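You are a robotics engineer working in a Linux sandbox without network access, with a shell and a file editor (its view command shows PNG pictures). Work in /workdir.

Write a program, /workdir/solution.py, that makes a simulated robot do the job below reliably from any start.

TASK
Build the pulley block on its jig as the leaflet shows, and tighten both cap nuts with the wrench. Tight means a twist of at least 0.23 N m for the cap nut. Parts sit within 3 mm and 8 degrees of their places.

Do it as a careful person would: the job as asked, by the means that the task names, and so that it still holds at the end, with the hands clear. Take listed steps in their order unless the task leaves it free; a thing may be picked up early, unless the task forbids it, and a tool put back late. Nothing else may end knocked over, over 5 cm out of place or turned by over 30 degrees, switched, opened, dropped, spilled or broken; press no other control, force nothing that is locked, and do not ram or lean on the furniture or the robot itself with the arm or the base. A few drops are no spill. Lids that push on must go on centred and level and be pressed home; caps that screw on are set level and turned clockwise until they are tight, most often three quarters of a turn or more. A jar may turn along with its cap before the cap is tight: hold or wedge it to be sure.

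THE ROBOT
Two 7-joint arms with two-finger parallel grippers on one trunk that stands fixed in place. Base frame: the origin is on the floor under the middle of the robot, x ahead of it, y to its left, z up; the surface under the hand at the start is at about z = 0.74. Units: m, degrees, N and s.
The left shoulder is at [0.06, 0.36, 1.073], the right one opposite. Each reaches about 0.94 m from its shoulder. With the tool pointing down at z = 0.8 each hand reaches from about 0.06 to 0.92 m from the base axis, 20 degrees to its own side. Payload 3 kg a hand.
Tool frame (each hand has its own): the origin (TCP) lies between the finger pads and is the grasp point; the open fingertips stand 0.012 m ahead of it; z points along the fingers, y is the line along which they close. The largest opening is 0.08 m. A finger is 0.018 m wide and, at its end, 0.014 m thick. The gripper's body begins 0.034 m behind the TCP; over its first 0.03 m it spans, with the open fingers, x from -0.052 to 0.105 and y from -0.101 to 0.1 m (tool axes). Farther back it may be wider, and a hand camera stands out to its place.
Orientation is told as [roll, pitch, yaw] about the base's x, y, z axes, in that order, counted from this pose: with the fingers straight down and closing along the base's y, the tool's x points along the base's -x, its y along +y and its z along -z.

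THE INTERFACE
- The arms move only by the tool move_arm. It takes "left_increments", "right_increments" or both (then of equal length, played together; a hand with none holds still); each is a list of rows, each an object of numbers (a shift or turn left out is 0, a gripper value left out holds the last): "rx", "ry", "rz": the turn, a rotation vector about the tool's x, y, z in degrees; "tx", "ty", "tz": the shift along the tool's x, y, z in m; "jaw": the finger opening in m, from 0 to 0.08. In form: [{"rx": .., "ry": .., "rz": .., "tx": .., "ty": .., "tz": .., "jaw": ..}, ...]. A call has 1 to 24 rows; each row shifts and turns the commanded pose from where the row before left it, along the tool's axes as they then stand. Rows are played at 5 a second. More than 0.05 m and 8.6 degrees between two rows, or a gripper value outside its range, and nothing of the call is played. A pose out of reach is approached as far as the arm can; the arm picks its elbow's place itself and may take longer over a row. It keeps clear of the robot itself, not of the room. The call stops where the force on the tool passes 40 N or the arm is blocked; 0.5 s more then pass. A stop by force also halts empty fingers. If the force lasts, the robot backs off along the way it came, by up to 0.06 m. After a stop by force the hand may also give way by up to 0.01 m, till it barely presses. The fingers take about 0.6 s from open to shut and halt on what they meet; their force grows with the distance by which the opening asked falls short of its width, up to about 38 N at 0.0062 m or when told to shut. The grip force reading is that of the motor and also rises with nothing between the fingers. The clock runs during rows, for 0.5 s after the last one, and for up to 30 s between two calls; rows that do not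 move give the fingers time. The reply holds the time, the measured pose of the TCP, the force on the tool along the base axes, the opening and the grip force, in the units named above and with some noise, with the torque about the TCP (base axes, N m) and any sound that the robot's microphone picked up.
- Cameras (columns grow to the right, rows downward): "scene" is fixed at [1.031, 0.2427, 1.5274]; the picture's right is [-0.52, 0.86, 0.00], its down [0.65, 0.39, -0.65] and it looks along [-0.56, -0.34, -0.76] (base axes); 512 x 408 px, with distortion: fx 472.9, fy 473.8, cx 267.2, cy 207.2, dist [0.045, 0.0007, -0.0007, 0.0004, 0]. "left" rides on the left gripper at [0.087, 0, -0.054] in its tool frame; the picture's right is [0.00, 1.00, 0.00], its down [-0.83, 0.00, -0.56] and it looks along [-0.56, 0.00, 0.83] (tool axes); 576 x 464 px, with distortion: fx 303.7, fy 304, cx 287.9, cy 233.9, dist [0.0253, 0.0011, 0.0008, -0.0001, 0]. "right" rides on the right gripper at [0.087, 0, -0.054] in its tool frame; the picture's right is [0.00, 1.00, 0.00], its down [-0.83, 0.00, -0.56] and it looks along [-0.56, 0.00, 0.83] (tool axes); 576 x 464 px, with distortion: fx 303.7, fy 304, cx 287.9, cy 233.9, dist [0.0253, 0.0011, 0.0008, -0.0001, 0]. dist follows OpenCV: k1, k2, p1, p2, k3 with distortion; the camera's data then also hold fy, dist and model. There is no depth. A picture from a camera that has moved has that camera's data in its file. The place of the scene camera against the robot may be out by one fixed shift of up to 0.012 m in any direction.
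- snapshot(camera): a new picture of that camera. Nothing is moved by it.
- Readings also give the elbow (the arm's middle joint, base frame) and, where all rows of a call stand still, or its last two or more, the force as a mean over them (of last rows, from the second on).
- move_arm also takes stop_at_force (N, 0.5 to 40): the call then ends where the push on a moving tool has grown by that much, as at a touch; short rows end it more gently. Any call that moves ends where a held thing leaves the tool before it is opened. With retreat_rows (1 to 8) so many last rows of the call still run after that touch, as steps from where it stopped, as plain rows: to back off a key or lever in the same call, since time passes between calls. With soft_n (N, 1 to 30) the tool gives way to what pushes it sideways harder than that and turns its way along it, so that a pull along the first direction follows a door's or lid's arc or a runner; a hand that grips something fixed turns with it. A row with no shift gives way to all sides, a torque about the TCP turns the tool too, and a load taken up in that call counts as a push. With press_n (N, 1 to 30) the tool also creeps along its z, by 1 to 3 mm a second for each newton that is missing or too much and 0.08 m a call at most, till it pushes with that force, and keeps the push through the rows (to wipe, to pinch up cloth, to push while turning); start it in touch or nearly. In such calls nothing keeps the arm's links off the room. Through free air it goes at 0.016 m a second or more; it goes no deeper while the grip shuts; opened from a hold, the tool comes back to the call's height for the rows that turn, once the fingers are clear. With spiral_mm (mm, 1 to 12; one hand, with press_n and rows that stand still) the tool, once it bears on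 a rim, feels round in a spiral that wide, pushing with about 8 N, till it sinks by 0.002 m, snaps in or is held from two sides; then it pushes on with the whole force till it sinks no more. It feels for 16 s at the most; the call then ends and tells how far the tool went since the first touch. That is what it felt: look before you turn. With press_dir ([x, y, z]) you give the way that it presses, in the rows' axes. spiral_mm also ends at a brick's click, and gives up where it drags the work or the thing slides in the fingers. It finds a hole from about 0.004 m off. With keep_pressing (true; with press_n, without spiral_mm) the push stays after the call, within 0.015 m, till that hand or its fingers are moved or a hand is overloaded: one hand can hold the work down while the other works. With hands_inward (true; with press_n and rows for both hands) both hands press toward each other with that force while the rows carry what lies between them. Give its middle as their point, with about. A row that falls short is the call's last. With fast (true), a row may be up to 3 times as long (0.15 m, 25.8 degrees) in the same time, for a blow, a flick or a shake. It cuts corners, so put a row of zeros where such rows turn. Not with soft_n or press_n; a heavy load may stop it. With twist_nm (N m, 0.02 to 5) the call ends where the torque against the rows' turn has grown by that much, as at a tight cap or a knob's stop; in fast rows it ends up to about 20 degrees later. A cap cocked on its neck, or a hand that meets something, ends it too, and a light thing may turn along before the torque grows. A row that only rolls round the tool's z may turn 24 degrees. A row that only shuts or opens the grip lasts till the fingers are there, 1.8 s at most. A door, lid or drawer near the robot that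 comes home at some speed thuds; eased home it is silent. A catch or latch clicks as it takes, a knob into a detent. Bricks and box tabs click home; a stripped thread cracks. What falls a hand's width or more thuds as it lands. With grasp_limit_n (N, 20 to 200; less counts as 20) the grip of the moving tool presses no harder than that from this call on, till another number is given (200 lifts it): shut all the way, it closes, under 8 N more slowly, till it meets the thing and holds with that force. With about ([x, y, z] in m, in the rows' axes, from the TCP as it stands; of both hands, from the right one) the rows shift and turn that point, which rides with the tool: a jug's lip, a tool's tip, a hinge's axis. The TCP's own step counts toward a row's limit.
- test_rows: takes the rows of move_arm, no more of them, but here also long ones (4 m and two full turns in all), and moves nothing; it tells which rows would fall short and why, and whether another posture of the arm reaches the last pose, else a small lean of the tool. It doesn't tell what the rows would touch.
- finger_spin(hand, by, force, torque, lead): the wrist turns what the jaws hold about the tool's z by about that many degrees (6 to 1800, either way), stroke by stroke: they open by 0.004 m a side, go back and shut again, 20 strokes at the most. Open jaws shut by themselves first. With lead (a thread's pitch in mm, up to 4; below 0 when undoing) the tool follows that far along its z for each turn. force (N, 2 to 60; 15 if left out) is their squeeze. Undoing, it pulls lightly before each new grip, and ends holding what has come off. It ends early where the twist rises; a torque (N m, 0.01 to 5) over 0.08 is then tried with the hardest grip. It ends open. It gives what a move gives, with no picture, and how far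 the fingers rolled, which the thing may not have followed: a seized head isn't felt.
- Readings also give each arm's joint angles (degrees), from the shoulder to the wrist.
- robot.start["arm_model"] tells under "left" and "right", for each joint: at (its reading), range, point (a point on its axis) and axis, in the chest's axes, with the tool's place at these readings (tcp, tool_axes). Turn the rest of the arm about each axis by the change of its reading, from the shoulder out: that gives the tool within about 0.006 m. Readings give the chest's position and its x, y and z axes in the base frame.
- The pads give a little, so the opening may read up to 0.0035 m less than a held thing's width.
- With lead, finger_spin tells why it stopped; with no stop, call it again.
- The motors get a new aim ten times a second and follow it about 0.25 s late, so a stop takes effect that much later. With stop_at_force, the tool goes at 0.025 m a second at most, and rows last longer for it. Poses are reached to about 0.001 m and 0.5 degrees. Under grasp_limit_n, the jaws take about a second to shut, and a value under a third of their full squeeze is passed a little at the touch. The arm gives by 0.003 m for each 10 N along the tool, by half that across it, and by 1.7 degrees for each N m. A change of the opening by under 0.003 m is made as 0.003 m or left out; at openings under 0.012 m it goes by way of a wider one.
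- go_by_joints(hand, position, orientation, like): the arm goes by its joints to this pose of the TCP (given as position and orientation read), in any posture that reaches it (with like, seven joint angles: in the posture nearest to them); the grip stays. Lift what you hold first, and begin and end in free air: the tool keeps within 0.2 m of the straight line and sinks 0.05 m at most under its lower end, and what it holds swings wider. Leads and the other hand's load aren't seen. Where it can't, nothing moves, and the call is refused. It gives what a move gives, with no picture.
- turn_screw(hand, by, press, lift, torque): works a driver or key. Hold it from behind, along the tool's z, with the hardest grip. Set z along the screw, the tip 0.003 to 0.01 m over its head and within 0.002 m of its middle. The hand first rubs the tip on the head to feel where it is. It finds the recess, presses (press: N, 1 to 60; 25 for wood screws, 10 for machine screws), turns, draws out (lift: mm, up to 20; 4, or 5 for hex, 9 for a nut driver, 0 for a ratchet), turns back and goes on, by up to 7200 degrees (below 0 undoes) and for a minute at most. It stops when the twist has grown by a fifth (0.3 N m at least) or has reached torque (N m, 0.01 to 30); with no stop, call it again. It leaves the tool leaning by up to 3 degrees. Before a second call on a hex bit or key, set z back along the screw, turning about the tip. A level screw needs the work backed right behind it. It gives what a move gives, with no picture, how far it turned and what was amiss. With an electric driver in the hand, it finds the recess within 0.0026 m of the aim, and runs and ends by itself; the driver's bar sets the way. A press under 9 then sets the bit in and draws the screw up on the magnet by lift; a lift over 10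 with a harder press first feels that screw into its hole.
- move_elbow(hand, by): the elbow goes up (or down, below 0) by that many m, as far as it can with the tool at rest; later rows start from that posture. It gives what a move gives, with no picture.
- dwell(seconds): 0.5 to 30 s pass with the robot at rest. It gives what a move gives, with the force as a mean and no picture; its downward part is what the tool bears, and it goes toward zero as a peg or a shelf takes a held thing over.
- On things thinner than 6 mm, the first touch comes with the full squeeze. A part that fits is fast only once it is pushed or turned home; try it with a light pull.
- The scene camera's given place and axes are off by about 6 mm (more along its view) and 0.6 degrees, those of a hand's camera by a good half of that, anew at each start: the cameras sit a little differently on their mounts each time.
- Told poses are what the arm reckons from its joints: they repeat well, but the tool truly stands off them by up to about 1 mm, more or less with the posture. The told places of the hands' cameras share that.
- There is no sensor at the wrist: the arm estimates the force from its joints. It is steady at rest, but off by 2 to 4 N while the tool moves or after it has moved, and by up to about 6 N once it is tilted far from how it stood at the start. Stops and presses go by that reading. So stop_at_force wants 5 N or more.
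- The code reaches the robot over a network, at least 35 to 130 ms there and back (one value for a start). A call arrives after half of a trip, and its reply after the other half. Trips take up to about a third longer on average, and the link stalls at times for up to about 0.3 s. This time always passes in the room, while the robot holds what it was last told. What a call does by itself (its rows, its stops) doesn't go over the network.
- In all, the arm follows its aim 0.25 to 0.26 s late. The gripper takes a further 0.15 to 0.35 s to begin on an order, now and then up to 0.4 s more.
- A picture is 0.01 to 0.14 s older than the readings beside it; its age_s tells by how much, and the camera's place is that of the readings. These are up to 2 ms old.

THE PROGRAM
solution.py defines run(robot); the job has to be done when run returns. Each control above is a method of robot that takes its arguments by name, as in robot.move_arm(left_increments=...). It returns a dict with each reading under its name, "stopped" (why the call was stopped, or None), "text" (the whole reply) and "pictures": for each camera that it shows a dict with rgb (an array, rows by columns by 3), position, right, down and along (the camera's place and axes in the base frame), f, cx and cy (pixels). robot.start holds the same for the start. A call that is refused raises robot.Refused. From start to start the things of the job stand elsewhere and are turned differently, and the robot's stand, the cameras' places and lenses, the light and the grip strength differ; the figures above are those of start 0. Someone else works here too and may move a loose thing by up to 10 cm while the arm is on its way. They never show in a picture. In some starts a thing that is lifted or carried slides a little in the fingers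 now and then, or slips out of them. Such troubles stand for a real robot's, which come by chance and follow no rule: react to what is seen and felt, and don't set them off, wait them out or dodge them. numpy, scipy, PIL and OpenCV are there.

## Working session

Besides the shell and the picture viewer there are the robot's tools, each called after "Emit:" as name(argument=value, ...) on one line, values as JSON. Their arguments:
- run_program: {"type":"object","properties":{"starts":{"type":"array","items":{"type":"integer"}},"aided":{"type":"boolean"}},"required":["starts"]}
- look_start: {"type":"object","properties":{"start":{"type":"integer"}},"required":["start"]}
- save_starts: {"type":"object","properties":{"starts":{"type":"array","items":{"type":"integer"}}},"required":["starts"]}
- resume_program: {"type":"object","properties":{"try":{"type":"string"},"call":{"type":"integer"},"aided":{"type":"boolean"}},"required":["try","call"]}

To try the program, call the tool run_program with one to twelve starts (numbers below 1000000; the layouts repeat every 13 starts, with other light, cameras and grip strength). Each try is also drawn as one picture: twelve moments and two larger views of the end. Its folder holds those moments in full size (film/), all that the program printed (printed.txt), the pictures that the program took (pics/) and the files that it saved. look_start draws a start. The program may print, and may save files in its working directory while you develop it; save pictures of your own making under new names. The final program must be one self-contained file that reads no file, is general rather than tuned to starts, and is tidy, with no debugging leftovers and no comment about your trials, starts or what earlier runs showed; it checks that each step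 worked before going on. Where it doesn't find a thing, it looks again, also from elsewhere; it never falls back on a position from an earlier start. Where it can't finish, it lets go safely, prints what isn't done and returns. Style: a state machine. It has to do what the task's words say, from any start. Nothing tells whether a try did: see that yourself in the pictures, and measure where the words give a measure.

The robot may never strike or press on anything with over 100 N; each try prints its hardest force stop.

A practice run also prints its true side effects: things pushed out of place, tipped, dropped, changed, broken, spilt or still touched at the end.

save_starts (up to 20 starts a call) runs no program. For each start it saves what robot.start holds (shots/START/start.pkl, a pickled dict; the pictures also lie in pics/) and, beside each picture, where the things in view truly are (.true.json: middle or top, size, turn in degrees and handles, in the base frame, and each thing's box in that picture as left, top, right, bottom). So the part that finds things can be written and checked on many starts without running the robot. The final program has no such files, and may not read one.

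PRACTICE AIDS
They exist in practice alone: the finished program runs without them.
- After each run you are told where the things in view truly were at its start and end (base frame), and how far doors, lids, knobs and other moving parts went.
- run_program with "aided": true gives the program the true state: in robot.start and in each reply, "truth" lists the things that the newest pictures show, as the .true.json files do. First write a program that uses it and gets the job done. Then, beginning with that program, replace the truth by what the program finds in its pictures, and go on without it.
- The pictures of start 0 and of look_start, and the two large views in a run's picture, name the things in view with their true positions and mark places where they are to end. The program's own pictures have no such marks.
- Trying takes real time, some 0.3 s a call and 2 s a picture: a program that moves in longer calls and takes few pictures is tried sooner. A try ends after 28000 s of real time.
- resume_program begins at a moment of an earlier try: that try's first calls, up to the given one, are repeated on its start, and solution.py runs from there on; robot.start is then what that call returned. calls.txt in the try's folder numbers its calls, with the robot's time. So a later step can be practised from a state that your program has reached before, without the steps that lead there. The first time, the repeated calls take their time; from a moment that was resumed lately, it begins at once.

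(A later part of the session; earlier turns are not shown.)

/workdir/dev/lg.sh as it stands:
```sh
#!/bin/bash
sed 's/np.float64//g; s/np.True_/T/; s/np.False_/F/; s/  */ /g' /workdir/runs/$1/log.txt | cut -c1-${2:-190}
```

Emit:
run_program(starts=[53,54,55,56,45])

```text
start 53: the program ran to its end; ended at 1444 s after 478 calls; force stops 0; side effects: none; picture: runs/039_start53/film.png
truly, at the start (base frame, m): long axle sleeve middle [0.875, -0.052, 0.758], turned -159.0 degrees; nylon sheave middle [0.749, 0.01, 0.748], turned -25.0 degrees; short collar middle [0.545, -0.226, 0.746], turned 81.0 degrees; nylon sheave middle [0.627, -0.055, 0.748], turned 160.0 degrees; short collar middle [0.675, -0.233, 0.746], turned -40.0 degrees; divider disc middle [0.502, 0.0, 0.748], turned 175.0 degrees; cheek plate middle [0.34, 0.035, 0.752], turned 180.0 degrees; lifting hook middle [0.414, -0.098, 0.747], turned -162.0 degrees; cap nut middle [0.547, 0.092, 0.748], turned -121.0 degrees; cap nut middle [0.572, 0.044, 0.748], turned -176.0 degrees; leaflet middle [0.506, -0.369, 0.873], turned -177.0 degrees; wrench middle [0.385, -0.19, 0.755], turned -180.0 degrees
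truly, at the end (base frame, m): nylon sheave middle [0.676, -0.13, 0.792], turned 156.0 degrees; nylon sheave middle [0.676, -0.13, 0.772], turned -20.0 degrees; short collar middle [0.604, -0.13, 0.77], turned 154.0 degrees; divider disc middle [0.676, -0.13, 0.782], turned 99.0 degrees; cheek plate middle [0.64, -0.13, 0.803], turned 0.0 degrees; lifting hook middle [0.566, -0.127, 0.782], turned 180.0 degrees; cap nut middle [0.604, -0.13, 0.815], turned 50.0 degrees; cap nut middle [0.676, -0.13, 0.815], turned 51.0 degrees; leaflet middle [0.506, -0.369, 0.873], turned -177.0 degrees
The pulley block is built and both nuts are tight.

start 54: the program ran to its end; ended at 1581 s after 559 calls; force stops 0; side effects: none; picture: runs/039_start54/film.png
truly, at the start (base frame, m): long axle sleeve middle [0.884, 0.157, 0.758], turned -106.0 degrees; nylon sheave middle [0.854, -0.052, 0.748], turned 88.0 degrees; short collar middle [0.802, 0.072, 0.746], turned 101.0 degrees; nylon sheave middle [0.697, 0.101, 0.748], turned -105.0 degrees; short collar middle [0.662, 0.18, 0.746], turned -130.0 degrees; divider disc middle [0.477, 0.042, 0.741], turned -172.0 degrees; cheek plate middle [0.34, 0.135, 0.752], turned 180.0 degrees; lifting hook middle [0.293, 0.019, 0.747], turned -105.0 degrees; cap nut middle [0.369, -0.024, 0.748], turned -24.0 degrees; cap nut middle [0.54, 0.17, 0.748], turned -88.0 degrees; leaflet middle [0.507, -0.271, 0.873], turned -174.0 degrees; wrench middle [0.385, -0.09, 0.755], turned -180.0 degrees; red dripper middle [0.92, 0.07, 0.754], turned 180.0 degrees
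truly, at the end (base frame, m): nylon sheave middle [0.677, -0.03, 0.792], turned -154.0 degrees; short collar middle [0.604, -0.03, 0.77], turned -81.0 degrees; nylon sheave middle [0.676, -0.03, 0.772], turned 69.0 degrees; divider disc middle [0.677, -0.03, 0.782], turned 4.0 degrees; cheek plate middle [0.64, -0.031, 0.803], turned 0.0 degrees; lifting hook middle [0.566, -0.028, 0.782], turned -179.0 degrees; cap nut middle [0.604, -0.03, 0.815], turned -99.0 degrees; cap nut middle [0.676, -0.03, 0.815], turned 95.0 degrees
the second sheave on the sleeve: stopped in row 19 (right hand): the held thing left the tool; the commanded pose is now the measured one
The pulley block is built and both nuts are tight.

start 55: the program ran to its end; ended at 2008 s after 734 calls; force stops 0; side effects: none; picture: runs/039_start55/film.png
truly, at the start (base frame, m): long axle sleeve middle [0.722, 0.214, 0.758], turned 71.0 degrees; nylon sheave middle [0.592, 0.15, 0.748], turned -110.0 degrees; short collar middle [0.586, -0.047, 0.746], turned -149.0 degrees; nylon sheave middle [0.831, 0.2, 0.748], turned 38.0 degrees; short collar middle [0.566, 0.224, 0.746], turned -124.0 degrees; divider disc middle [0.416, 0.146, 0.748], turned 180.0 degrees; cheek plate middle [0.263, 0.148, 0.749], turned -179.0 degrees; lifting hook middle [0.429, 0.053, 0.747], turned 0.0 degrees; cap nut middle [0.753, 0.027, 0.748], turned 13.0 degrees; cap nut middle [0.848, -0.003, 0.748], turned 90.0 degrees; leaflet middle [0.429, -0.204, 0.873], turned -174.0 degrees; wrench middle [0.335, -0.04, 0.755], turned -180.0 degrees; ignition lead boot middle [0.515, -0.413, 0.747], turned 180.0 degrees
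truly, at the end (base frame, m): long axle sleeve middle [0.626, 0.02, 0.782], turned -65.0 degrees; nylon sheave middle [0.627, 0.02, 0.772], turned 116.0 degrees; short collar middle [0.554, 0.02, 0.77], turned 15.0 degrees; nylon sheave middle [0.626, 0.02, 0.792], turned -141.0 degrees; short collar middle [0.58, 0.14, 0.75], turned 45.0 degrees; divider disc middle [0.627, 0.02, 0.782], turned 90.0 degrees; cheek plate middle [0.263, 0.148, 0.749], turned -179.0 degrees; lifting hook middle [0.516, 0.022, 0.781], turned -179.0 degrees; cap nut middle [0.753, 0.027, 0.748], turned 13.0 degrees; cap nut middle [0.499, 0.16, 0.749], turned -45.0 degrees
the sleeve on its stud: the cap nut did not come up
the second collar on its stud: stopped in row 4 (left hand): the held thing left the tool; the commanded pose is now the measured one
the second collar on its stud: stopped in row 10 (left hand): the held thing left the tool; the commanded pose is now the measured one
Not done: the second collar on its stud
Not done: the cheek plate on both studs
Not done: a cap nut over the sheaves
Not done: a cap nut over the hook
Not done: tightening the nut over the hook
Not done: tightening the nut over the sheaves
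Not done: the wrench back in its place

start 56: the program ran to its end; ended at 1645 s after 559 calls; force stops 0; side effects: none; picture: runs/039_start56/film.png
truly, at the start (base frame, m): long axle sleeve middle [0.804, -0.213, 0.758], turned 37.0 degrees; nylon sheave middle [0.693, -0.075, 0.748], turned -41.0 degrees; short collar middle [0.641, -0.191, 0.746], turned -6.0 degrees; nylon sheave middle [0.579, -0.208, 0.748], turned 175.0 degrees; short collar middle [0.626, -0.115, 0.746], turned 174.0 degrees; divider disc middle [0.699, -0.297, 0.741], turned -68.0 degrees; cheek plate middle [0.615, -0.41, 0.752], turned -90.0 degrees; lifting hook middle [0.759, -0.423, 0.747], turned 107.0 degrees; cap nut middle [0.745, 0.162, 0.748], turned -106.0 degrees; cap nut middle [0.64, 0.147, 0.748], turned 94.0 degrees; blue dripper middle [0.6, 0.22, 0.754], turned -90.0 degrees; red dripper middle [0.68, 0.17, 0.754], turned -90.0 degrees; blanking cap middle [0.68, 0.29, 0.75], turned -90.0 degrees; yellow dripper middle [0.6, 0.34, 0.754], turned -90.0 degrees; red dripper middle [0.68, 0.4, 0.754], turned -90.0 degrees
truly, at the end (base frame, m): nylon sheave middle [0.78, -0.074, 0.772], turned 49.0 degrees; nylon sheave middle [0.78, -0.074, 0.792], turned 85.0 degrees; cheek plate middle [0.78, -0.11, 0.803], turned -91.0 degrees; lifting hook middle [0.777, -0.184, 0.782], turned -91.0 degrees; cap nut middle [0.78, -0.146, 0.815], turned -82.0 degrees; cap nut middle [0.78, -0.074, 0.815], turned 113.0 degrees
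The pulley block is built and both nuts are tight.

start 45: the program ran to its end; ended at 1627 s after 585 calls; force stops 0; side effects: none; picture: runs/039_start45/film.png
truly, at the start (base frame, m): long axle sleeve middle [0.729, -0.012, 0.758], turned -113.0 degrees; nylon sheave middle [0.806, 0.12, 0.748], turned 31.0 degrees; short collar middle [0.711, 0.083, 0.746], turned 77.0 degrees; nylon sheave middle [0.529, 0.218, 0.748], turned -79.0 degrees; short collar middle [0.487, -0.035, 0.746], turned -31.0 degrees; divider disc middle [0.446, 0.22, 0.748], turned -175.0 degrees; cheek plate middle [0.289, 0.182, 0.752], turned -178.0 degrees; lifting hook middle [0.288, 0.059, 0.747], turned -28.0 degrees; cap nut middle [0.607, -0.038, 0.748], turned -71.0 degrees; cap nut middle [0.624, 0.136, 0.748], turned -13.0 degrees; leaflet middle [0.609, -0.183, 0.873], turned -177.0 degrees; wrench middle [0.335, -0.04, 0.755], turned -180.0 degrees
truly, at the end (base frame, m): nylon sheave middle [0.627, 0.02, 0.792], turned -133.0 degrees; nylon sheave middle [0.626, 0.019, 0.772], turned 101.0 degrees; short collar middle [0.554, 0.02, 0.77], turned -51.0 degrees; divider disc middle [0.626, 0.02, 0.782], turned 97.0 degrees; cheek plate middle [0.59, 0.02, 0.803], turned 0.0 degrees; lifting hook middle [0.516, 0.022, 0.782], turned -179.0 degrees; cap nut middle [0.626, 0.02, 0.815], turned 45.0 degrees; cap nut middle [0.554, 0.02, 0.815], turned 71.0 degrees
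The pulley block is built and both nuts are tight.
```

```bash
cd /workdir; grep "leant\|blocked\|out of reach" runs/039*/log.txt | cut -c1-260; bash dev/lg.sh 039_start55 230 | sed -n 5,50p; echo ...;  bash dev/lg.sh 039_start55 230 | sed -n '/CHECK hook/,$p'
```

```text
runs/039_start55/log.txt:      ! 120 move_arm ['stop_at_force'] the left forearm leant on something, up to 13 N | stopped in row 9 (left hand): the arm was blocked (forearm on something outside)
 loose [('late', 263, 148), ('ench', 338, -40), ('hook', 428, 54), ('eave', 831, 201), ('eave', 592, 150), ('disc', 416, 146), ('eeve', 722, 215), ('llar', 566, 224), ('llar', 586, -47), (' nut', 753, 27), (' nut', 848, -3)]
 cpu 35.6 MB 492
INSPECT collar call 41 t86 v17
 seen v19 [('(585.5 -46.8 -0.2 y-0.0 t0.1)', '')]
 plan ('left', '(585.5 -46.9 13.5 y90.0 t180.0)', (0.8), T) clearing
PICK collar call 52 t141 v20
 refine v20 [-0.02 -0.58 -0.25] [-0. 0.06 -0. ] sh 0.68 
 feel short -0.0 (585.2 -46.8 13.0 y89.8 t179.9) [-0.3 0.7 1.9]
 hand v21 [-0.12 -0.09 0.02] mid [-0.01 0.05 -0.29] sh 0.49 w 21.1 
STAGE collar call 61 t155 v22
 hand v22 [ 0.02 0.22 -0.01] mid [-0. -0.15 0.08] sh 0.4 w 21.1 
 feel short 1.59 (720.0 -39.9 13.2 y-0.2 t179.8) [-1.9 1.4 5.7]
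INSPECT cap nut call 72 t174 v23
 seen v25 [('(848.2 -13.1 8.5 y-179.9 t89.9)', '')]
 plan ('left', '(839.7 -2.4 16.4 y0.1 t150.0)', (7.6), False) clearing
PICK cap nut call 79 t198 v26
 refine v26 [ 0.09 0.08 -0. ] [-0.07 -0.36 0.09] sh 0.55 
 feel short -0.39 (839.4 -2.1 15.5 y-0.1 t149.9) [-0.5 0.6 1.7]
 ! 88 move_arm ['stop_at_force'] stopped in row 5 (left hand): the held thing left the tool
 EXC Hindered('the cap nut did not come up') 
RECOVER cap nut call 88 t229 v27
SURVEY call 90 t233 v27
 loose [('late', 263, 148), ('ench', 335, -38), ('hook', 428, 53), ('eave', 592, 149), ('eave', 831, 201), ('disc', 416, 146), ('eeve', 721, 214), ('llar', 720, -40), ('llar', 566, 224), (' nut', 753, 28), (' nut', 851, 5)]
 cpu 33.58 MB 510
INSPECT cap nut call 107 t263 v35
 seen v37 [('(850.4 -6.2 8.6 y176.0 t90.1)', '')]
 plan ('left', '(842.1 5.1 18.0 y-4.0 t142.5)', (6.8), False) clearing
PICK cap nut call 114 t309 v38
 refine v38 [ 0.18 -0.12 -0.01] [-0.03 -0.18 0.04] sh 0.56 
 ! 120 move_arm ['stop_at_force'] the left forearm leant on something, up to 13 N | stopped in row 9 (left hand): the arm was blocked (forearm on something outside)
 feel short 1.12 (843.0 6.0 18.6 y-4.4 t142.5) [-0.2 0. 0.1]
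 hand v39 [-0.2 -0.17 0.58] mid [-0.02 -0.54 0.08] sh 0.67 w 20.1 
STAGE cap nut call 123 t342 v40
 hand v40 [-0.06 -0.04 0.25] mid [ 0.01 -0.03 -0.01] sh 0.57 w 20.1 
 ! 131 move_arm ['stop_at_force'] stopped in row 8 (left hand): touch
 feel short 1.79 (504.8 166.0 19.1 y-134.7 t142.7) [-0.6 2.2 2.9]
INSPECT sleeve call 133 t367 v41
 seen v43 [('(721.4 214.4 0.0 y0.0 t0.3)', '')]
 plan ('left', '(721.4 214.3 30.0 y120.0 t180.0)', (0.0), T) 
PICK sleeve call 140 t388 v44
 refine v44 [ 0.09 -0.34 -0.01] [-0.08 -0.03 -0. ] sh 0.76 
 feel short 0.06 (721.4 214.2 29.6 y119.9 t179.5) [-2.2 0.5 1.6]
 hand v45 [ 0.02 -0.09 -0.01] mid [-0.05 -0.15 -0.21] sh 0.57 w 18.0 
MOUNT sleeve call 150 t404 v46
 hand v46 [-0.11 0.26 0. ] mid [0.01 0.05 0.06] sh 0.38 w 18.0 
 feel short -0.51 (626.2 20.5 53.9 y-15.3 t179.0) [-2.3 0.2 1.3]
...
CHECK hook call 325 t759 v93
 stud v94 [-0.53 -0.28 0.74 -0.19 3.78 0.24] sh 0.63 
INSPECT collar call 330 t770 v95
 seen v97 [('(565.3 223.8 -0.1 y0.0 t0.0)', '')]
 plan ('left', '(565.3 223.8 13.5 y165.0 t180.0)', (0.3), T) 
PICK collar call 337 t788 v98
 refine v98 [ 0.22 -0.22 -0.23] [0.01 0.09 0. ] sh 0.69 
 feel short 0.4 (565.3 223.9 13.4 y165.2 t179.7) [-1.1 0.8 1. ]
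 hand v99 [-1.22 2.55 0.28] mid [-1.12 -0.28 8.39] sh 0.64 w 20.1 
MOUNT collar call 349 t807 v100
 ! 351 move_arm [] stopped in row 4 (left hand): the held thing left the tool
 EXC Hindered('stopped in row 4 (left hand): the held thing left the tool; the commanded pose is now the measured one') 
RECOVER collar call 351 t814 v100
SEARCH call 353 t818 v100
 fallen v103 None
SURVEY call 362 t838 v104
 loose [('late', 264, 148), ('ench', 335, -40), ('llar', 520, 224), (' nut', 754, 28), (' nut', 500, 160)]
 cpu 33.18 MB 515
INSPECT collar call 379 t877 v112
 seen v114 [('(515.0 220.6 10.9 y122.2 t90.1)', '')]
 plan ('left', '(520.5 224.1 15.8 y32.2 t172.5)', (1.7), T) 
PICK collar call 385 t919 v115
 refine v115 [ 0.14 0.06 -0. ] [-0.01 1.09 0. ] sh 0.59 
 feel short -0.03 (520.4 224.0 15.3 y32.0 t172.5) [-2.1 0.3 0.4]
 hand v116 [-0. -0.19 -0.27] mid [ 0.02 -0.15 0.68] sh 0.61 w 20.7 
STAGE collar call 394 t935 v117
 hand v117 [ 0.01 -0.2 0.17] mid [-0.02 -0.06 0.04] sh 0.69 w 20.7 
 feel short 0.87 (600.0 120.3 15.4 y89.6 t173.0) [-1.8 0.2 4.8]
 cpu 44.3 MB 515
INSPECT collar call 403 t980 v118
 seen v120 [('(599.7 114.4 10.9 y-179.6 t89.9)', '')]
 plan ('left', '(599.7 120.2 15.9 y90.4 t180.0)', (0.3), T) 
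PICK collar call 410 t996 v121
 refine v121 [ 0.13 -0.05 0. ] [ 0.05 -0.48 0.01] sh 0.57 
 feel short -0.28 (599.5 121.2 15.1 y90.2 t179.7) [-2.1 -0.5 1.7]
 hand v122 [ 0. -0.42 0.32] mid [ 0.01 -0.08 0.54] sh 0.56 w 20.7 
STAGE collar call 419 t1012 v123
 hand v123 [ 0. -0.11 0. ] mid [-0.02 0.01 0.04] sh 0.51 w 20.7 
 feel short 1.19 (601.1 121.2 15.4 y60.1 t179.8) [-3.1 0.4 0.6]
 cpu 43.37 MB 515
INSPECT collar call 429 t1058 v124
 seen v126 [('(597.6 115.8 10.9 y149.0 t90.0)', '')]
 plan ('left', '(600.6 120.8 15.9 y59.0 t180.0)', (0.2), T) 
PICK collar call 436 t1074 v127
 refine v127 [-0.11 -0.08 0. ] [0.01 1.13 0. ] sh 0.55 
 feel short -0.27 (601.2 120.9 15.1 y58.8 t179.8) [-2.7 0. 3.1]
 hand v128 [ 0. -0.25 0.05] mid [-0. 0.07 0.34] sh 0.53 w 20.7 
STAGE collar call 447 t1092 v129
 hand v129 [-0. -0.24 -0.36] mid [-0.03 -0.05 0.04] sh 0.6 w 20.7 
 feel short 1.18 (579.4 139.6 15.2 y119.3 t179.1) [-2.3 0.6 4.5]
 cpu 41.54 MB 515
INSPECT collar call 458 t1139 v130
 seen v132 [('(582.3 134.0 10.9 y-151.5 t89.9)', '')]
 plan ('left', '(579.5 139.1 15.9 y118.5 t180.0)', (0.1), T) 
PICK collar call 464 t1154 v133
 refine v133 [0.16 0.34 0. ] [0.08 0.96 0. ] sh 0.65 
 feel short 0.02 (579.5 138.7 15.4 y118.6 t179.6) [-2.7 1.3 0.2]
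 hand v134 [ 0. -0.3 -0.23] mid [-0.01 -0.1 0.51] sh 0.64 w 20.7 
STAGE collar call 474 t1172 v135
 hand v135 [ 0.01 -0.26 0.53] mid [-0.03 0.05 0.14] sh 0.57 w 20.7 
 feel short 0.84 (620.0 139.8 15.4 y45.4 t179.4) [-2.4 0.5 3.6]
 cpu 40.95 MB 515
INSPECT collar call 484 t1219 v136
 seen v138 [('(616.4 136.2 10.9 y135.2 t90.2)', '')]
 plan ('left', '(620.4 140.4 15.9 y45.2 t180.0)', (0.1), T) 
PICK collar call 491 t1236 v139
 refine v139 [-0.29 -0.51 0. ] [ 0. 1.46 -0.01] sh 0.6 
 feel short 0.61 (620.6 139.9 16.0 y45.0 t179.8) [-3.8 1.7 0.1]
 hand v140 [ 0. -0.3 0.14] mid [-0. 0.11 0.25] sh 0.5 w 20.7 
STAGE collar call 501 t1252 v141
 hand v141 [-0. -0.15 -0.12] mid [-0.02 0.01 0.04] sh 0.56 w 20.7 
 feel short 1.11 (580.8 160.3 15.9 y-134.9 t179.0) [-3.1 1.2 4.3]
 cpu 46.53 MB 515
INSPECT collar call 509 t1299 v142
 seen v144 [('(576.4 156.3 10.9 y134.9 t90.2)', '')]
 plan ('left', '(580.5 160.4 15.9 y44.9 t180.0)', (0.2), T) 
PICK collar call 515 t1313 v145
 refine v145 [ 0.22 -0.09 0.01] [ 0.04 0.53 -0. ] sh 0.55 
 feel short -0.09 (580.4 161.3 15.3 y44.7 t179.5) [-2.6 0.7 0.7]
 hand v146 [ 0. -0.3 -0.08] mid [-0.01 0.03 0.34] sh 0.52 w 20.7 
STAGE collar call 527 t1332 v147
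 hand v147 [-0. -0.26 0.53] mid [0.06 0.04 1. ] sh 0.52 w 20.7 
 feel short 1.66 (580.0 140.4 16.7 y90.2 t179.2) [-2.7 0.8 3.2]
 cpu 43.74 MB 515
INSPECT collar call 535 t1375 v148
 seen v150 [('(579.3 134.0 10.9 y179.3 t89.8)', '')]
 plan ('left', '(579.3 139.8 15.9 y89.3 t180.0)', (0.0), T) 
PICK collar call 542 t1391 v151
 refine v151 [0.27 0.24 0. ] [0.13 0.47 0.01] sh 0.57 
 feel short -0.19 (579.0 139.8 15.2 y89.3 t179.8) [-3.2 0.6 0.8]
 hand v152 [ 0.01 -0.4 -0.07] mid [-0.01 -0.07 0.43] sh 0.59 w 20.7 
STAGE collar call 551 t1407 v153
 hand v153 [ 0.01 -0.26 -0.01] mid [-0.03 -0.12 0.02] sh 0.63 w 20.7 
 feel short 0.94 (580.4 120.0 15.1 y120.2 t179.5) [-1.9 1. 2. ]
 cpu 35.29 MB 515
INSPECT collar call 557 t1448 v154
 seen v156 [('(582.7 114.8 10.9 y-151.4 t90.0)', '')]
 plan ('left', '(579.9 119.9 15.9 y118.6 t180.0)', (0.2), T) 
PICK collar call 563 t1463 v157
 refine v157 [0.29 0.2 0. ] [0.05 1.9 0. ] sh 0.64 
 feel short -0.17 (580.1 120.7 15.2 y118.6 t179.8) [-2.7 0. 0.6]
 hand v158 [ 0.01 -0.3 -0.47] mid [-0.02 -0.07 0.23] sh 0.59 w 20.7 
STAGE collar call 575 t1482 v159
 hand v159 [ 0.01 -0.18 -0.24] mid [-0.03 -0.02 0.06] sh 0.65 w 20.7 
 feel short 0.97 (579.9 140.7 15.0 y164.6 t179.6) [-2. 0.4 4.3]
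 cpu 39.77 MB 515
INSPECT collar call 585 t1529 v160
 seen v162 [('(574.8 141.5 10.9 y76.1 t90.0)', '')]
 plan ('left', '(580.4 140.1 15.9 y-13.9 t180.0)', (0.2), T) 
PICK collar call 591 t1542 v163
 refine v163 [ 0.02 0.32 -0. ] [-0.06 0.01 0.01] sh 0.6 
 feel short -0.67 (580.5 140.5 14.7 y-13.8 t179.6) [-2.6 0.7 1.4]
 hand v164 [-0. -0.12 -0.26] mid [ 0.01 -0.06 0.36] sh 0.41 w 20.7 
STAGE collar call 599 t1556 v165
 hand v165 [ 0.01 -0.32 0.35] mid [-0.04 -0.11 0.04] sh 0.62 w 20.7 
 feel short 1.08 (599.5 119.7 14.7 y120.3 t179.6) [-1.8 -0.1 1.8]
 cpu 36.4 MB 515
INSPECT collar call 607 t1602 v166
 seen v168 [('(602.2 114.1 10.9 y-152.3 t90.0)', '')]
 plan ('left', '(599.5 119.2 15.9 y117.7 t180.0)', (0.3), T) 
PICK collar call 613 t1617 v169
 refine v169 [0.3 0.13 0. ] [ 0.04 2.77 -0.01] sh 0.66 
 feel short -0.67 (599.3 119.0 14.7 y117.4 t179.6) [-2.1 0.5 1.6]
 hand v170 [ 0. -0.28 0.55] mid [-0.01 -0.15 0.45] sh 0.6 w 20.7 
STAGE collar call 623 t1634 v171
 ! 624 move_arm [] stopped in row 10 (left hand): the held thing left the tool
 EXC Hindered('stopped in row 10 (left hand): the held thing left the tool; the commanded pose is now the measured one') 
RECOVER collar call 624 t1666 v171
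SEARCH call 626 t1670 v171
 fallen v174 ('(576.5 121.7 10.2 y41.7 t91.3)', '')
INSPECT collar call 634 t1686 v175
 seen v177 []
 fallen v177 ('(576.7 121.3 9.1 y41.9 t88.8)', '')
 plan ('left', '(580.6 117.0 14.2 y132.2 t180.0)', (2.8), T) 
PICK collar call 641 t1712 v178
 refine v178 [ 0.45 -0.53 1.72] [ 0.09 0.09 -0. ] sh 0.66 
 feel short 0.19 (580.5 117.1 13.9 y132.1 t179.7) [-2. -1.1 2.1]
 hand v179 [-0.01 0.22 0.32] mid [-0.08 -0.16 -0.66] sh 0.68 w 20.7 
STAGE collar call 651 t1736 v180
 hand v180 [-0.01 0.2 0.29] mid [-0.04 0.04 0.02] sh 0.71 w 20.7 
 feel short 1.58 (600.0 140.0 15.0 y121.0 t172.5) [-1.6 0.3 3. ]
 cpu 42.68 MB 515
INSPECT collar call 659 t1779 v181
 seen v183 [('(604.1 136.2 10.9 y-151.5 t90.0)', '')]
 plan ('left', '(601.3 141.3 15.9 y118.5 t180.0)', (0.1), T) 
PICK collar call 665 t1794 v184
 refine v184 [0.18 0.08 0. ] [ 0.05 2.7 -0. ] sh 0.67 
 feel short -0.57 (602.0 141.5 14.8 y118.4 t179.6) [-1.8 0. 0.9]
 hand v185 [ 0.01 -0.37 0.26] mid [-0. -0.16 0.64] sh 0.65 w 20.7 
STAGE collar call 674 t1810 v186
 hand v186 [ 0. -0.18 0.14] mid [-0.02 -0.01 -0.05] sh 0.56 w 20.7 
 ! 682 move_arm ['stop_at_force'] stopped in row 9 (left hand): touch
 feel short 0.89 (579.5 119.9 14.9 y90.3 t179.8) [-2.5 -0.8 1. ]
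 cpu 44.47 MB 515
INSPECT collar call 684 t1856 v187
 seen v189 []
SEARCH call 691 t1872 v190
 fallen v193 ('(579.7 126.5 10.3 y-0.8 t91.3)', '')
INSPECT collar call 700 t1893 v194
 seen v196 [('(579.0 114.9 10.9 y178.9 t89.9)', '')]
 fallen v196 ('(579.5 126.4 9.6 y-1.8 t90.6)', '')
 plan ('left', '(579.1 120.7 15.9 y88.9 t180.0)', (0.1), T) 
PICK collar call 707 t1918 v197
 refine v197 [ 0.55 -0.32 0. ] [0.09 1.76 0. ] sh 0.58 
 feel short 0.22 (579.5 120.6 15.6 y89.1 t179.6) [-1.9 0.4 1.5]
 hand v198 [-0. -0.36 -0.13] mid [-0.02 -0.1 0.24] sh 0.53 w 20.7 
STAGE collar call 716 t1939 v199
 hand v199 [ 0.01 -0.17 -0.26] mid [-0.03 0.05 0.13] sh 0.63 w 20.7 
 feel short 1.11 (580.4 139.8 15.7 y134.9 t180.0) [-2.9 -1.1 3. ]
 cpu 39.59 MB 515
INSPECT collar call 726 t1985 v200
 seen v202 [('(584.5 135.7 10.9 y-134.6 t90.1)', '')]
 plan ('left', '(580.4 139.8 15.9 y135.4 t180.0)', (0.1), T) 
FINISH collar call 732 t2000 v203
```

```bash
cd /workdir && wc -l src/*.py && cat src/g_plan.py
```

```text
   298 src/a_geometry.py
   205 src/b_shapes.py
   235 src/c_vision.py
   430 src/d_finding.py
   290 src/e_arm.py
   127 src/f_bench.py
   204 src/g_plan.py
   595 src/h_job.py
  2384 total


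# ---------------------------------------------------------------------------
# Planning: where to look from, how to take a part, and how to set it down
# ---------------------------------------------------------------------------

PITCHES = np.arange(-45, 46, 7.5)
ROLLS = 0, -6, 6, -11, 11, -15, 15, -18, 18, -22, 22
NEW_GRIP = 6            # the cost of laying a part down to take it anew


@dataclass(eq=False)
class Target:
    """Where a part is to go."""
    poses: np.ndarray           # any of these will do
    leeway: float               # how far above its pose the part may be let go
    firm: bool = False          # whether it takes a firm grip
    swing: float = 0            # how far the part is to be swung there, clockwise, if there is room
    load: np.ndarray = None     # the points of the part that have to stay clear of things


@dataclass(eq=False)
class Pick:
    arm: Arm
    tool: np.ndarray
    grip: Grip
    firm: bool
    cost: float


@dataclass(eq=False)
class Placing:
    pose: np.ndarray
    lift: float     # how far above that pose the part has to be let go
    swing: float    # how far it can be swung there
    cost: float


def awkwardness(arm, tools, relief, headroom=0.0):
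    """How hard the arm finds each pose: inf if it is out of reach or a link would hit something."""
    cost, angles = arm.chain.solve(tools)
    if headroom:
        cost = np.maximum(cost, arm.chain.solve(shift(z=headroom) @ tools)[0])
    hand = apply(tools, np.array([[0, 0, 0], [0, 0, -0.2]]))[..., None, :2]
    other_arm = np.array([arm.home[:2, 3], arm.chain.points[0, :2]]) * [1, -1]
    crowded = np.linalg.norm(hand - other_arm, axis=-1).min((1, 2)) < 0.29
    overlaps = arm.chain.overlaps(angles, relief)
    cost[crowded | (overlaps[:2].min(0) > 0)] = np.inf
    return cost + np.clip(overlaps.max(0) / 0.02, 0, 3)


def viewpoint(arm, target, distance, relief, yaw, pitch):
    """The pose from which an arm best sees a point, and its cost.

    The wishes are a distance, a yaw from the arm's bearing, and a pitch that steepens the view.
    """
    options = np.array(list(itertools.product(range(-75, 181, 15), range(-30, 31, 15), (1, 1.3, 1.7))))
    bearing = arm.chain.bearing(shift(*target)[None])[0]
    tools = np.array([turn(z=bearing + arm.chain.mirror * a) @ DOWN @ turn(y=b) for a, b, _ in options])
    aims = apply(CAMERA_MOUNT, np.outer(options[:, 2] * distance, turn(x=5)[:3, 2]))
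    tools[:, :3, 3] = target - np.einsum("nij,nj->ni", tools[:, :3, :3], aims)
    cost = awkwardness(arm, tools, relief) + abs(options - [yaw, pitch, 1]) @ [1 / 40, 1 / 20, 4]
    cost[relief.lift(tools, hand_points(WIDE_OPEN), roomy=True) > -12 * MM] = np.inf
    return tools[np.argmin(cost)], cost.min()


def camera_gap(arm, kind, hold):
    """How near a held part comes to the hand's camera, which shows nothing that is too near."""
    return np.linalg.norm(kind.shape.hull - (hold @ arm.mount)[:3, 3], axis=1).min()


def loose_grips(part):
    """Grips from all sides for a small part, which then turns as the fingers shut on it."""
    for yaw in ALL_ROUND if part.kind.reach < SMALL else ():
        frame = inverse(part.pose) @ shift(*part.middle) @ turn(z=yaw)
        width = np.ptp(apply(inverse(frame), part.kind.shape.hull)[:, 1])
        yield Grip(frame, width, 3.5, False, give=width - 8 * MM)


def picks(arms, part, bench, firm):
    """The ways in which the arms can take a part, the best first."""
    relief, others = bench.relief(), bench.relief(without=part)
    found = []
    for grip in (*part.kind.grips, *loose_grips(part)):
        frame = part.pose @ grip.frame
        slant = abs(90 - tilt_of(frame @ turn(x=90)))
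        if slant > 20 or (firm and not grip.firm):
            continue
        leans = np.array(list(itertools.product(ROLLS[:1] if firm or part.kind.period == 0 else ROLLS,
                                                PITCHES)))
        upright = shift(*frame[:3, 3]) @ turn(z=heading(frame[:, 1]) - 90) @ DOWN
        tools = np.array([upright @ turn(x=roll) @ turn(y=pitch) @ shift(z=-BITE)
                          for roll, pitch in leans])
        points = hand_points(grip.opening)
        lifts = relief.lift(tools, points)
        tools[:, 2, 3] += np.clip(lifts + 1.5 * MM, 0, np.maximum(lifts, grip.slack))
        tips = apply(tools, hand_points(grip.opening, grip.width)[len(HAND_BULK):])
        on_rails = value_at(bench.rails, tips) * (tips[..., 2] < TABLE + RAIL_HEIGHT + MM)
        costs = (grip.cost + slant / 5 + abs(leans) @ [1 / 7, 1 / 20] + 0.05 * on_rails.sum(1)
                 + (others.lift(tools, points, roomy=True) > 2 * MM)
                 + 2 * np.maximum(lifts - grip.slack, 0) / MM)
        found += [(tool, grip, grip.firm and roll == 0, cost) for tool, (roll, _), cost, lift
                  in zip(tools, leans, costs, lifts) if lift < 6 * MM]
    if not found:
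        return []
    tools = np.array([entry[0] for entry in found])
    ways = [Pick(arm, tool, grip, is_firm, cost + extra) for arm in arms
            for (tool, grip, is_firm, cost), extra in zip(found, awkwardness(arm, tools, relief, 0.08))
            if np.isfinite(extra) and camera_gap(arm, part.kind, inverse(part.pose) @ tool) > 0.032]
    return sorted(ways, key=lambda way: way.cost)


def placings(arm, hold, grip, target, relief):
    """The ways to set a held part down, the best first. `hold` is the tool's pose in its frame."""
    leans = 180 - tilt_of(target.poses @ hold)
    poses, leans = target.poses[leans < 62], leans[leans < 62]
    if not len(poses):
        return []
    points = hand_points(grip.width, grip.opening)
    if target.load is not None:
        points = np.vstack([points, apply(inverse(hold), target.load)])
    swings = np.arange(0, target.swing + 1, 6)
    tools = np.concatenate([poses @ turn(z=-swing) @ hold for swing in swings])
    lifts = np.maximum(relief.lift(tools, points), 0)
    tools[:, 2, 3] += lifts
    costs = (awkwardness(arm, tools, relief, 0.07) + (relief.lift(tools, HAND_BULK, roomy=True) > 0)
             + np.where(lifts <= target.leeway, lifts / 0.02, np.inf)).reshape(len(swings), -1)
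    free = np.isfinite(costs).cumprod(0)
    costs = leans / 20 + np.where(free, costs, 8).mean(0)
    return [Placing(poses[k], lifts[k], swings[free[:, k].sum() - 1], costs[k])
            for k in np.argsort(costs) if free[:3, k].all()]


def direct_pick(ways, part, targets, relief):
    """Of these ways to take a part, the best after which it can go straight to its first target.

    Its cost then includes setting the part down, there and at its later targets. Or None.
    """
    best = None
    for way in ways:
        if best and way.cost >= best.cost:
            break
        hold, cost = inverse(part.pose) @ way.tool, way.cost
        for target, at_most in zip(targets, (np.inf, NEW_GRIP, NEW_GRIP)):
            if np.isfinite(cost):
                ends = (way.firm or not target.firm) and placings(way.arm, hold, way.grip, target, relief)
                cost += min(ends[0].cost, at_most) if ends else at_most
        if cost < (best.cost if best else np.inf):
            best = replace(way, cost=cost)
    return best


def stopover(ends, arms, part, targets, bench):
    """Of these ways to lay a part down, the pose from which a new grip best takes it on."""
    relief = bench.relief(without=part)
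    best, least = ends[0].pose, np.inf
    for count, end in enumerate(sorted(ends, key=lambda end: end.cost + CHANCE.uniform(0, 4))):
        moved = Part(part.kind, end.pose)
        way = direct_pick(picks(arms, moved, bench, targets[0].firm), moved, targets, relief)
        if way and end.cost + way.cost < least:
            best, least = end.pose, end.cost + way.cost
        if least < 1.5 * len(targets) + count / 6 or count > 60:
            break
    return best


def ways_out(part, bench):
    """Level shifts that lead a part out into the open, each with its cost, the best first."""
    others, room = bench.relief(without=part), bench.room(without=part)
    hull = apply(part.pose, part.kind.shape.hull)
    ways = []
    for yaw, far in itertools.product(ALL_ROUND, (0.04, 0.06, 0.08, 0.1)):
        way = far * turn(z=yaw)[:3, 0]
        path = hull + np.linspace(0, way, 20)[:, None]
        caught = np.mean(others.under(path) > 2 * MM, axis=1)
        if value_at(bench.top, part.middle + way + 0.04 * unit(way)):
            cramped = np.mean(ramp(value_at(room, path[-1]), 0.035, 0))
            ways.append((way, 60 * np.maximum(np.diff(caught), 0).sum() + 6 * cramped
                         + 18 * value_at(bench.rails, path).mean() + 30 * abs(far - 0.06)))
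    return sorted(ways, key=lambda entry: entry[1] + CHANCE.uniform(0, 1))


def best_drag(arms, part, bench):
    """How to draw a part along under the shut fingers: the arm, its tool's pose and the shift."""
    others, points = bench.relief(without=part), hand_points(0.0)
    spots = apply(part.pose, part.kind.shape.filling(16))
    stances = np.array([turn(z=yaw) @ DOWN @ turn(y=pitch) @ shift(9 * MM * np.sign(pitch), 0, -12 * MM)
                        for yaw in ALL_ROUND for pitch in PITCHES[::2]])
    tools = np.concatenate([shift(*spot) @ stances for spot in spots])
    levers = (spots - part.middle).repeat(len(stances), 0)
    best, least = None, np.inf
    for way, cost in ways_out(part, bench)[:6]:
        end = way - (part.middle[2] - TABLE - 5 * MM) * UP
        lifts = np.max([others.lift(shift(*end * share) @ tools, HAND_BULK, roomy=True)
                        for share in np.linspace(0, 1, 6)] + [others.lift(tools, points)], axis=0)
        costs = (cost + (np.linalg.norm(levers, axis=1) - levers @ unit(way) / 2) / 0.015
                 + (180 - tilt_of(tools)) / 20 + np.maximum(lifts, 0) / MM)
        some = np.argsort(costs)[:min(np.sum(lifts < 4 * MM), 150)]
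        for arm in arms if len(some) else ():
            total = costs[some] + sum(awkwardness(arm, shift(*by) @ tools[some], others, 0.05)
                                      for by in (0 * way, way)) / 2
            if total.min() < least:
                best, least = (arm, tools[some[total.argmin()]], way), total.min()
    return best
```

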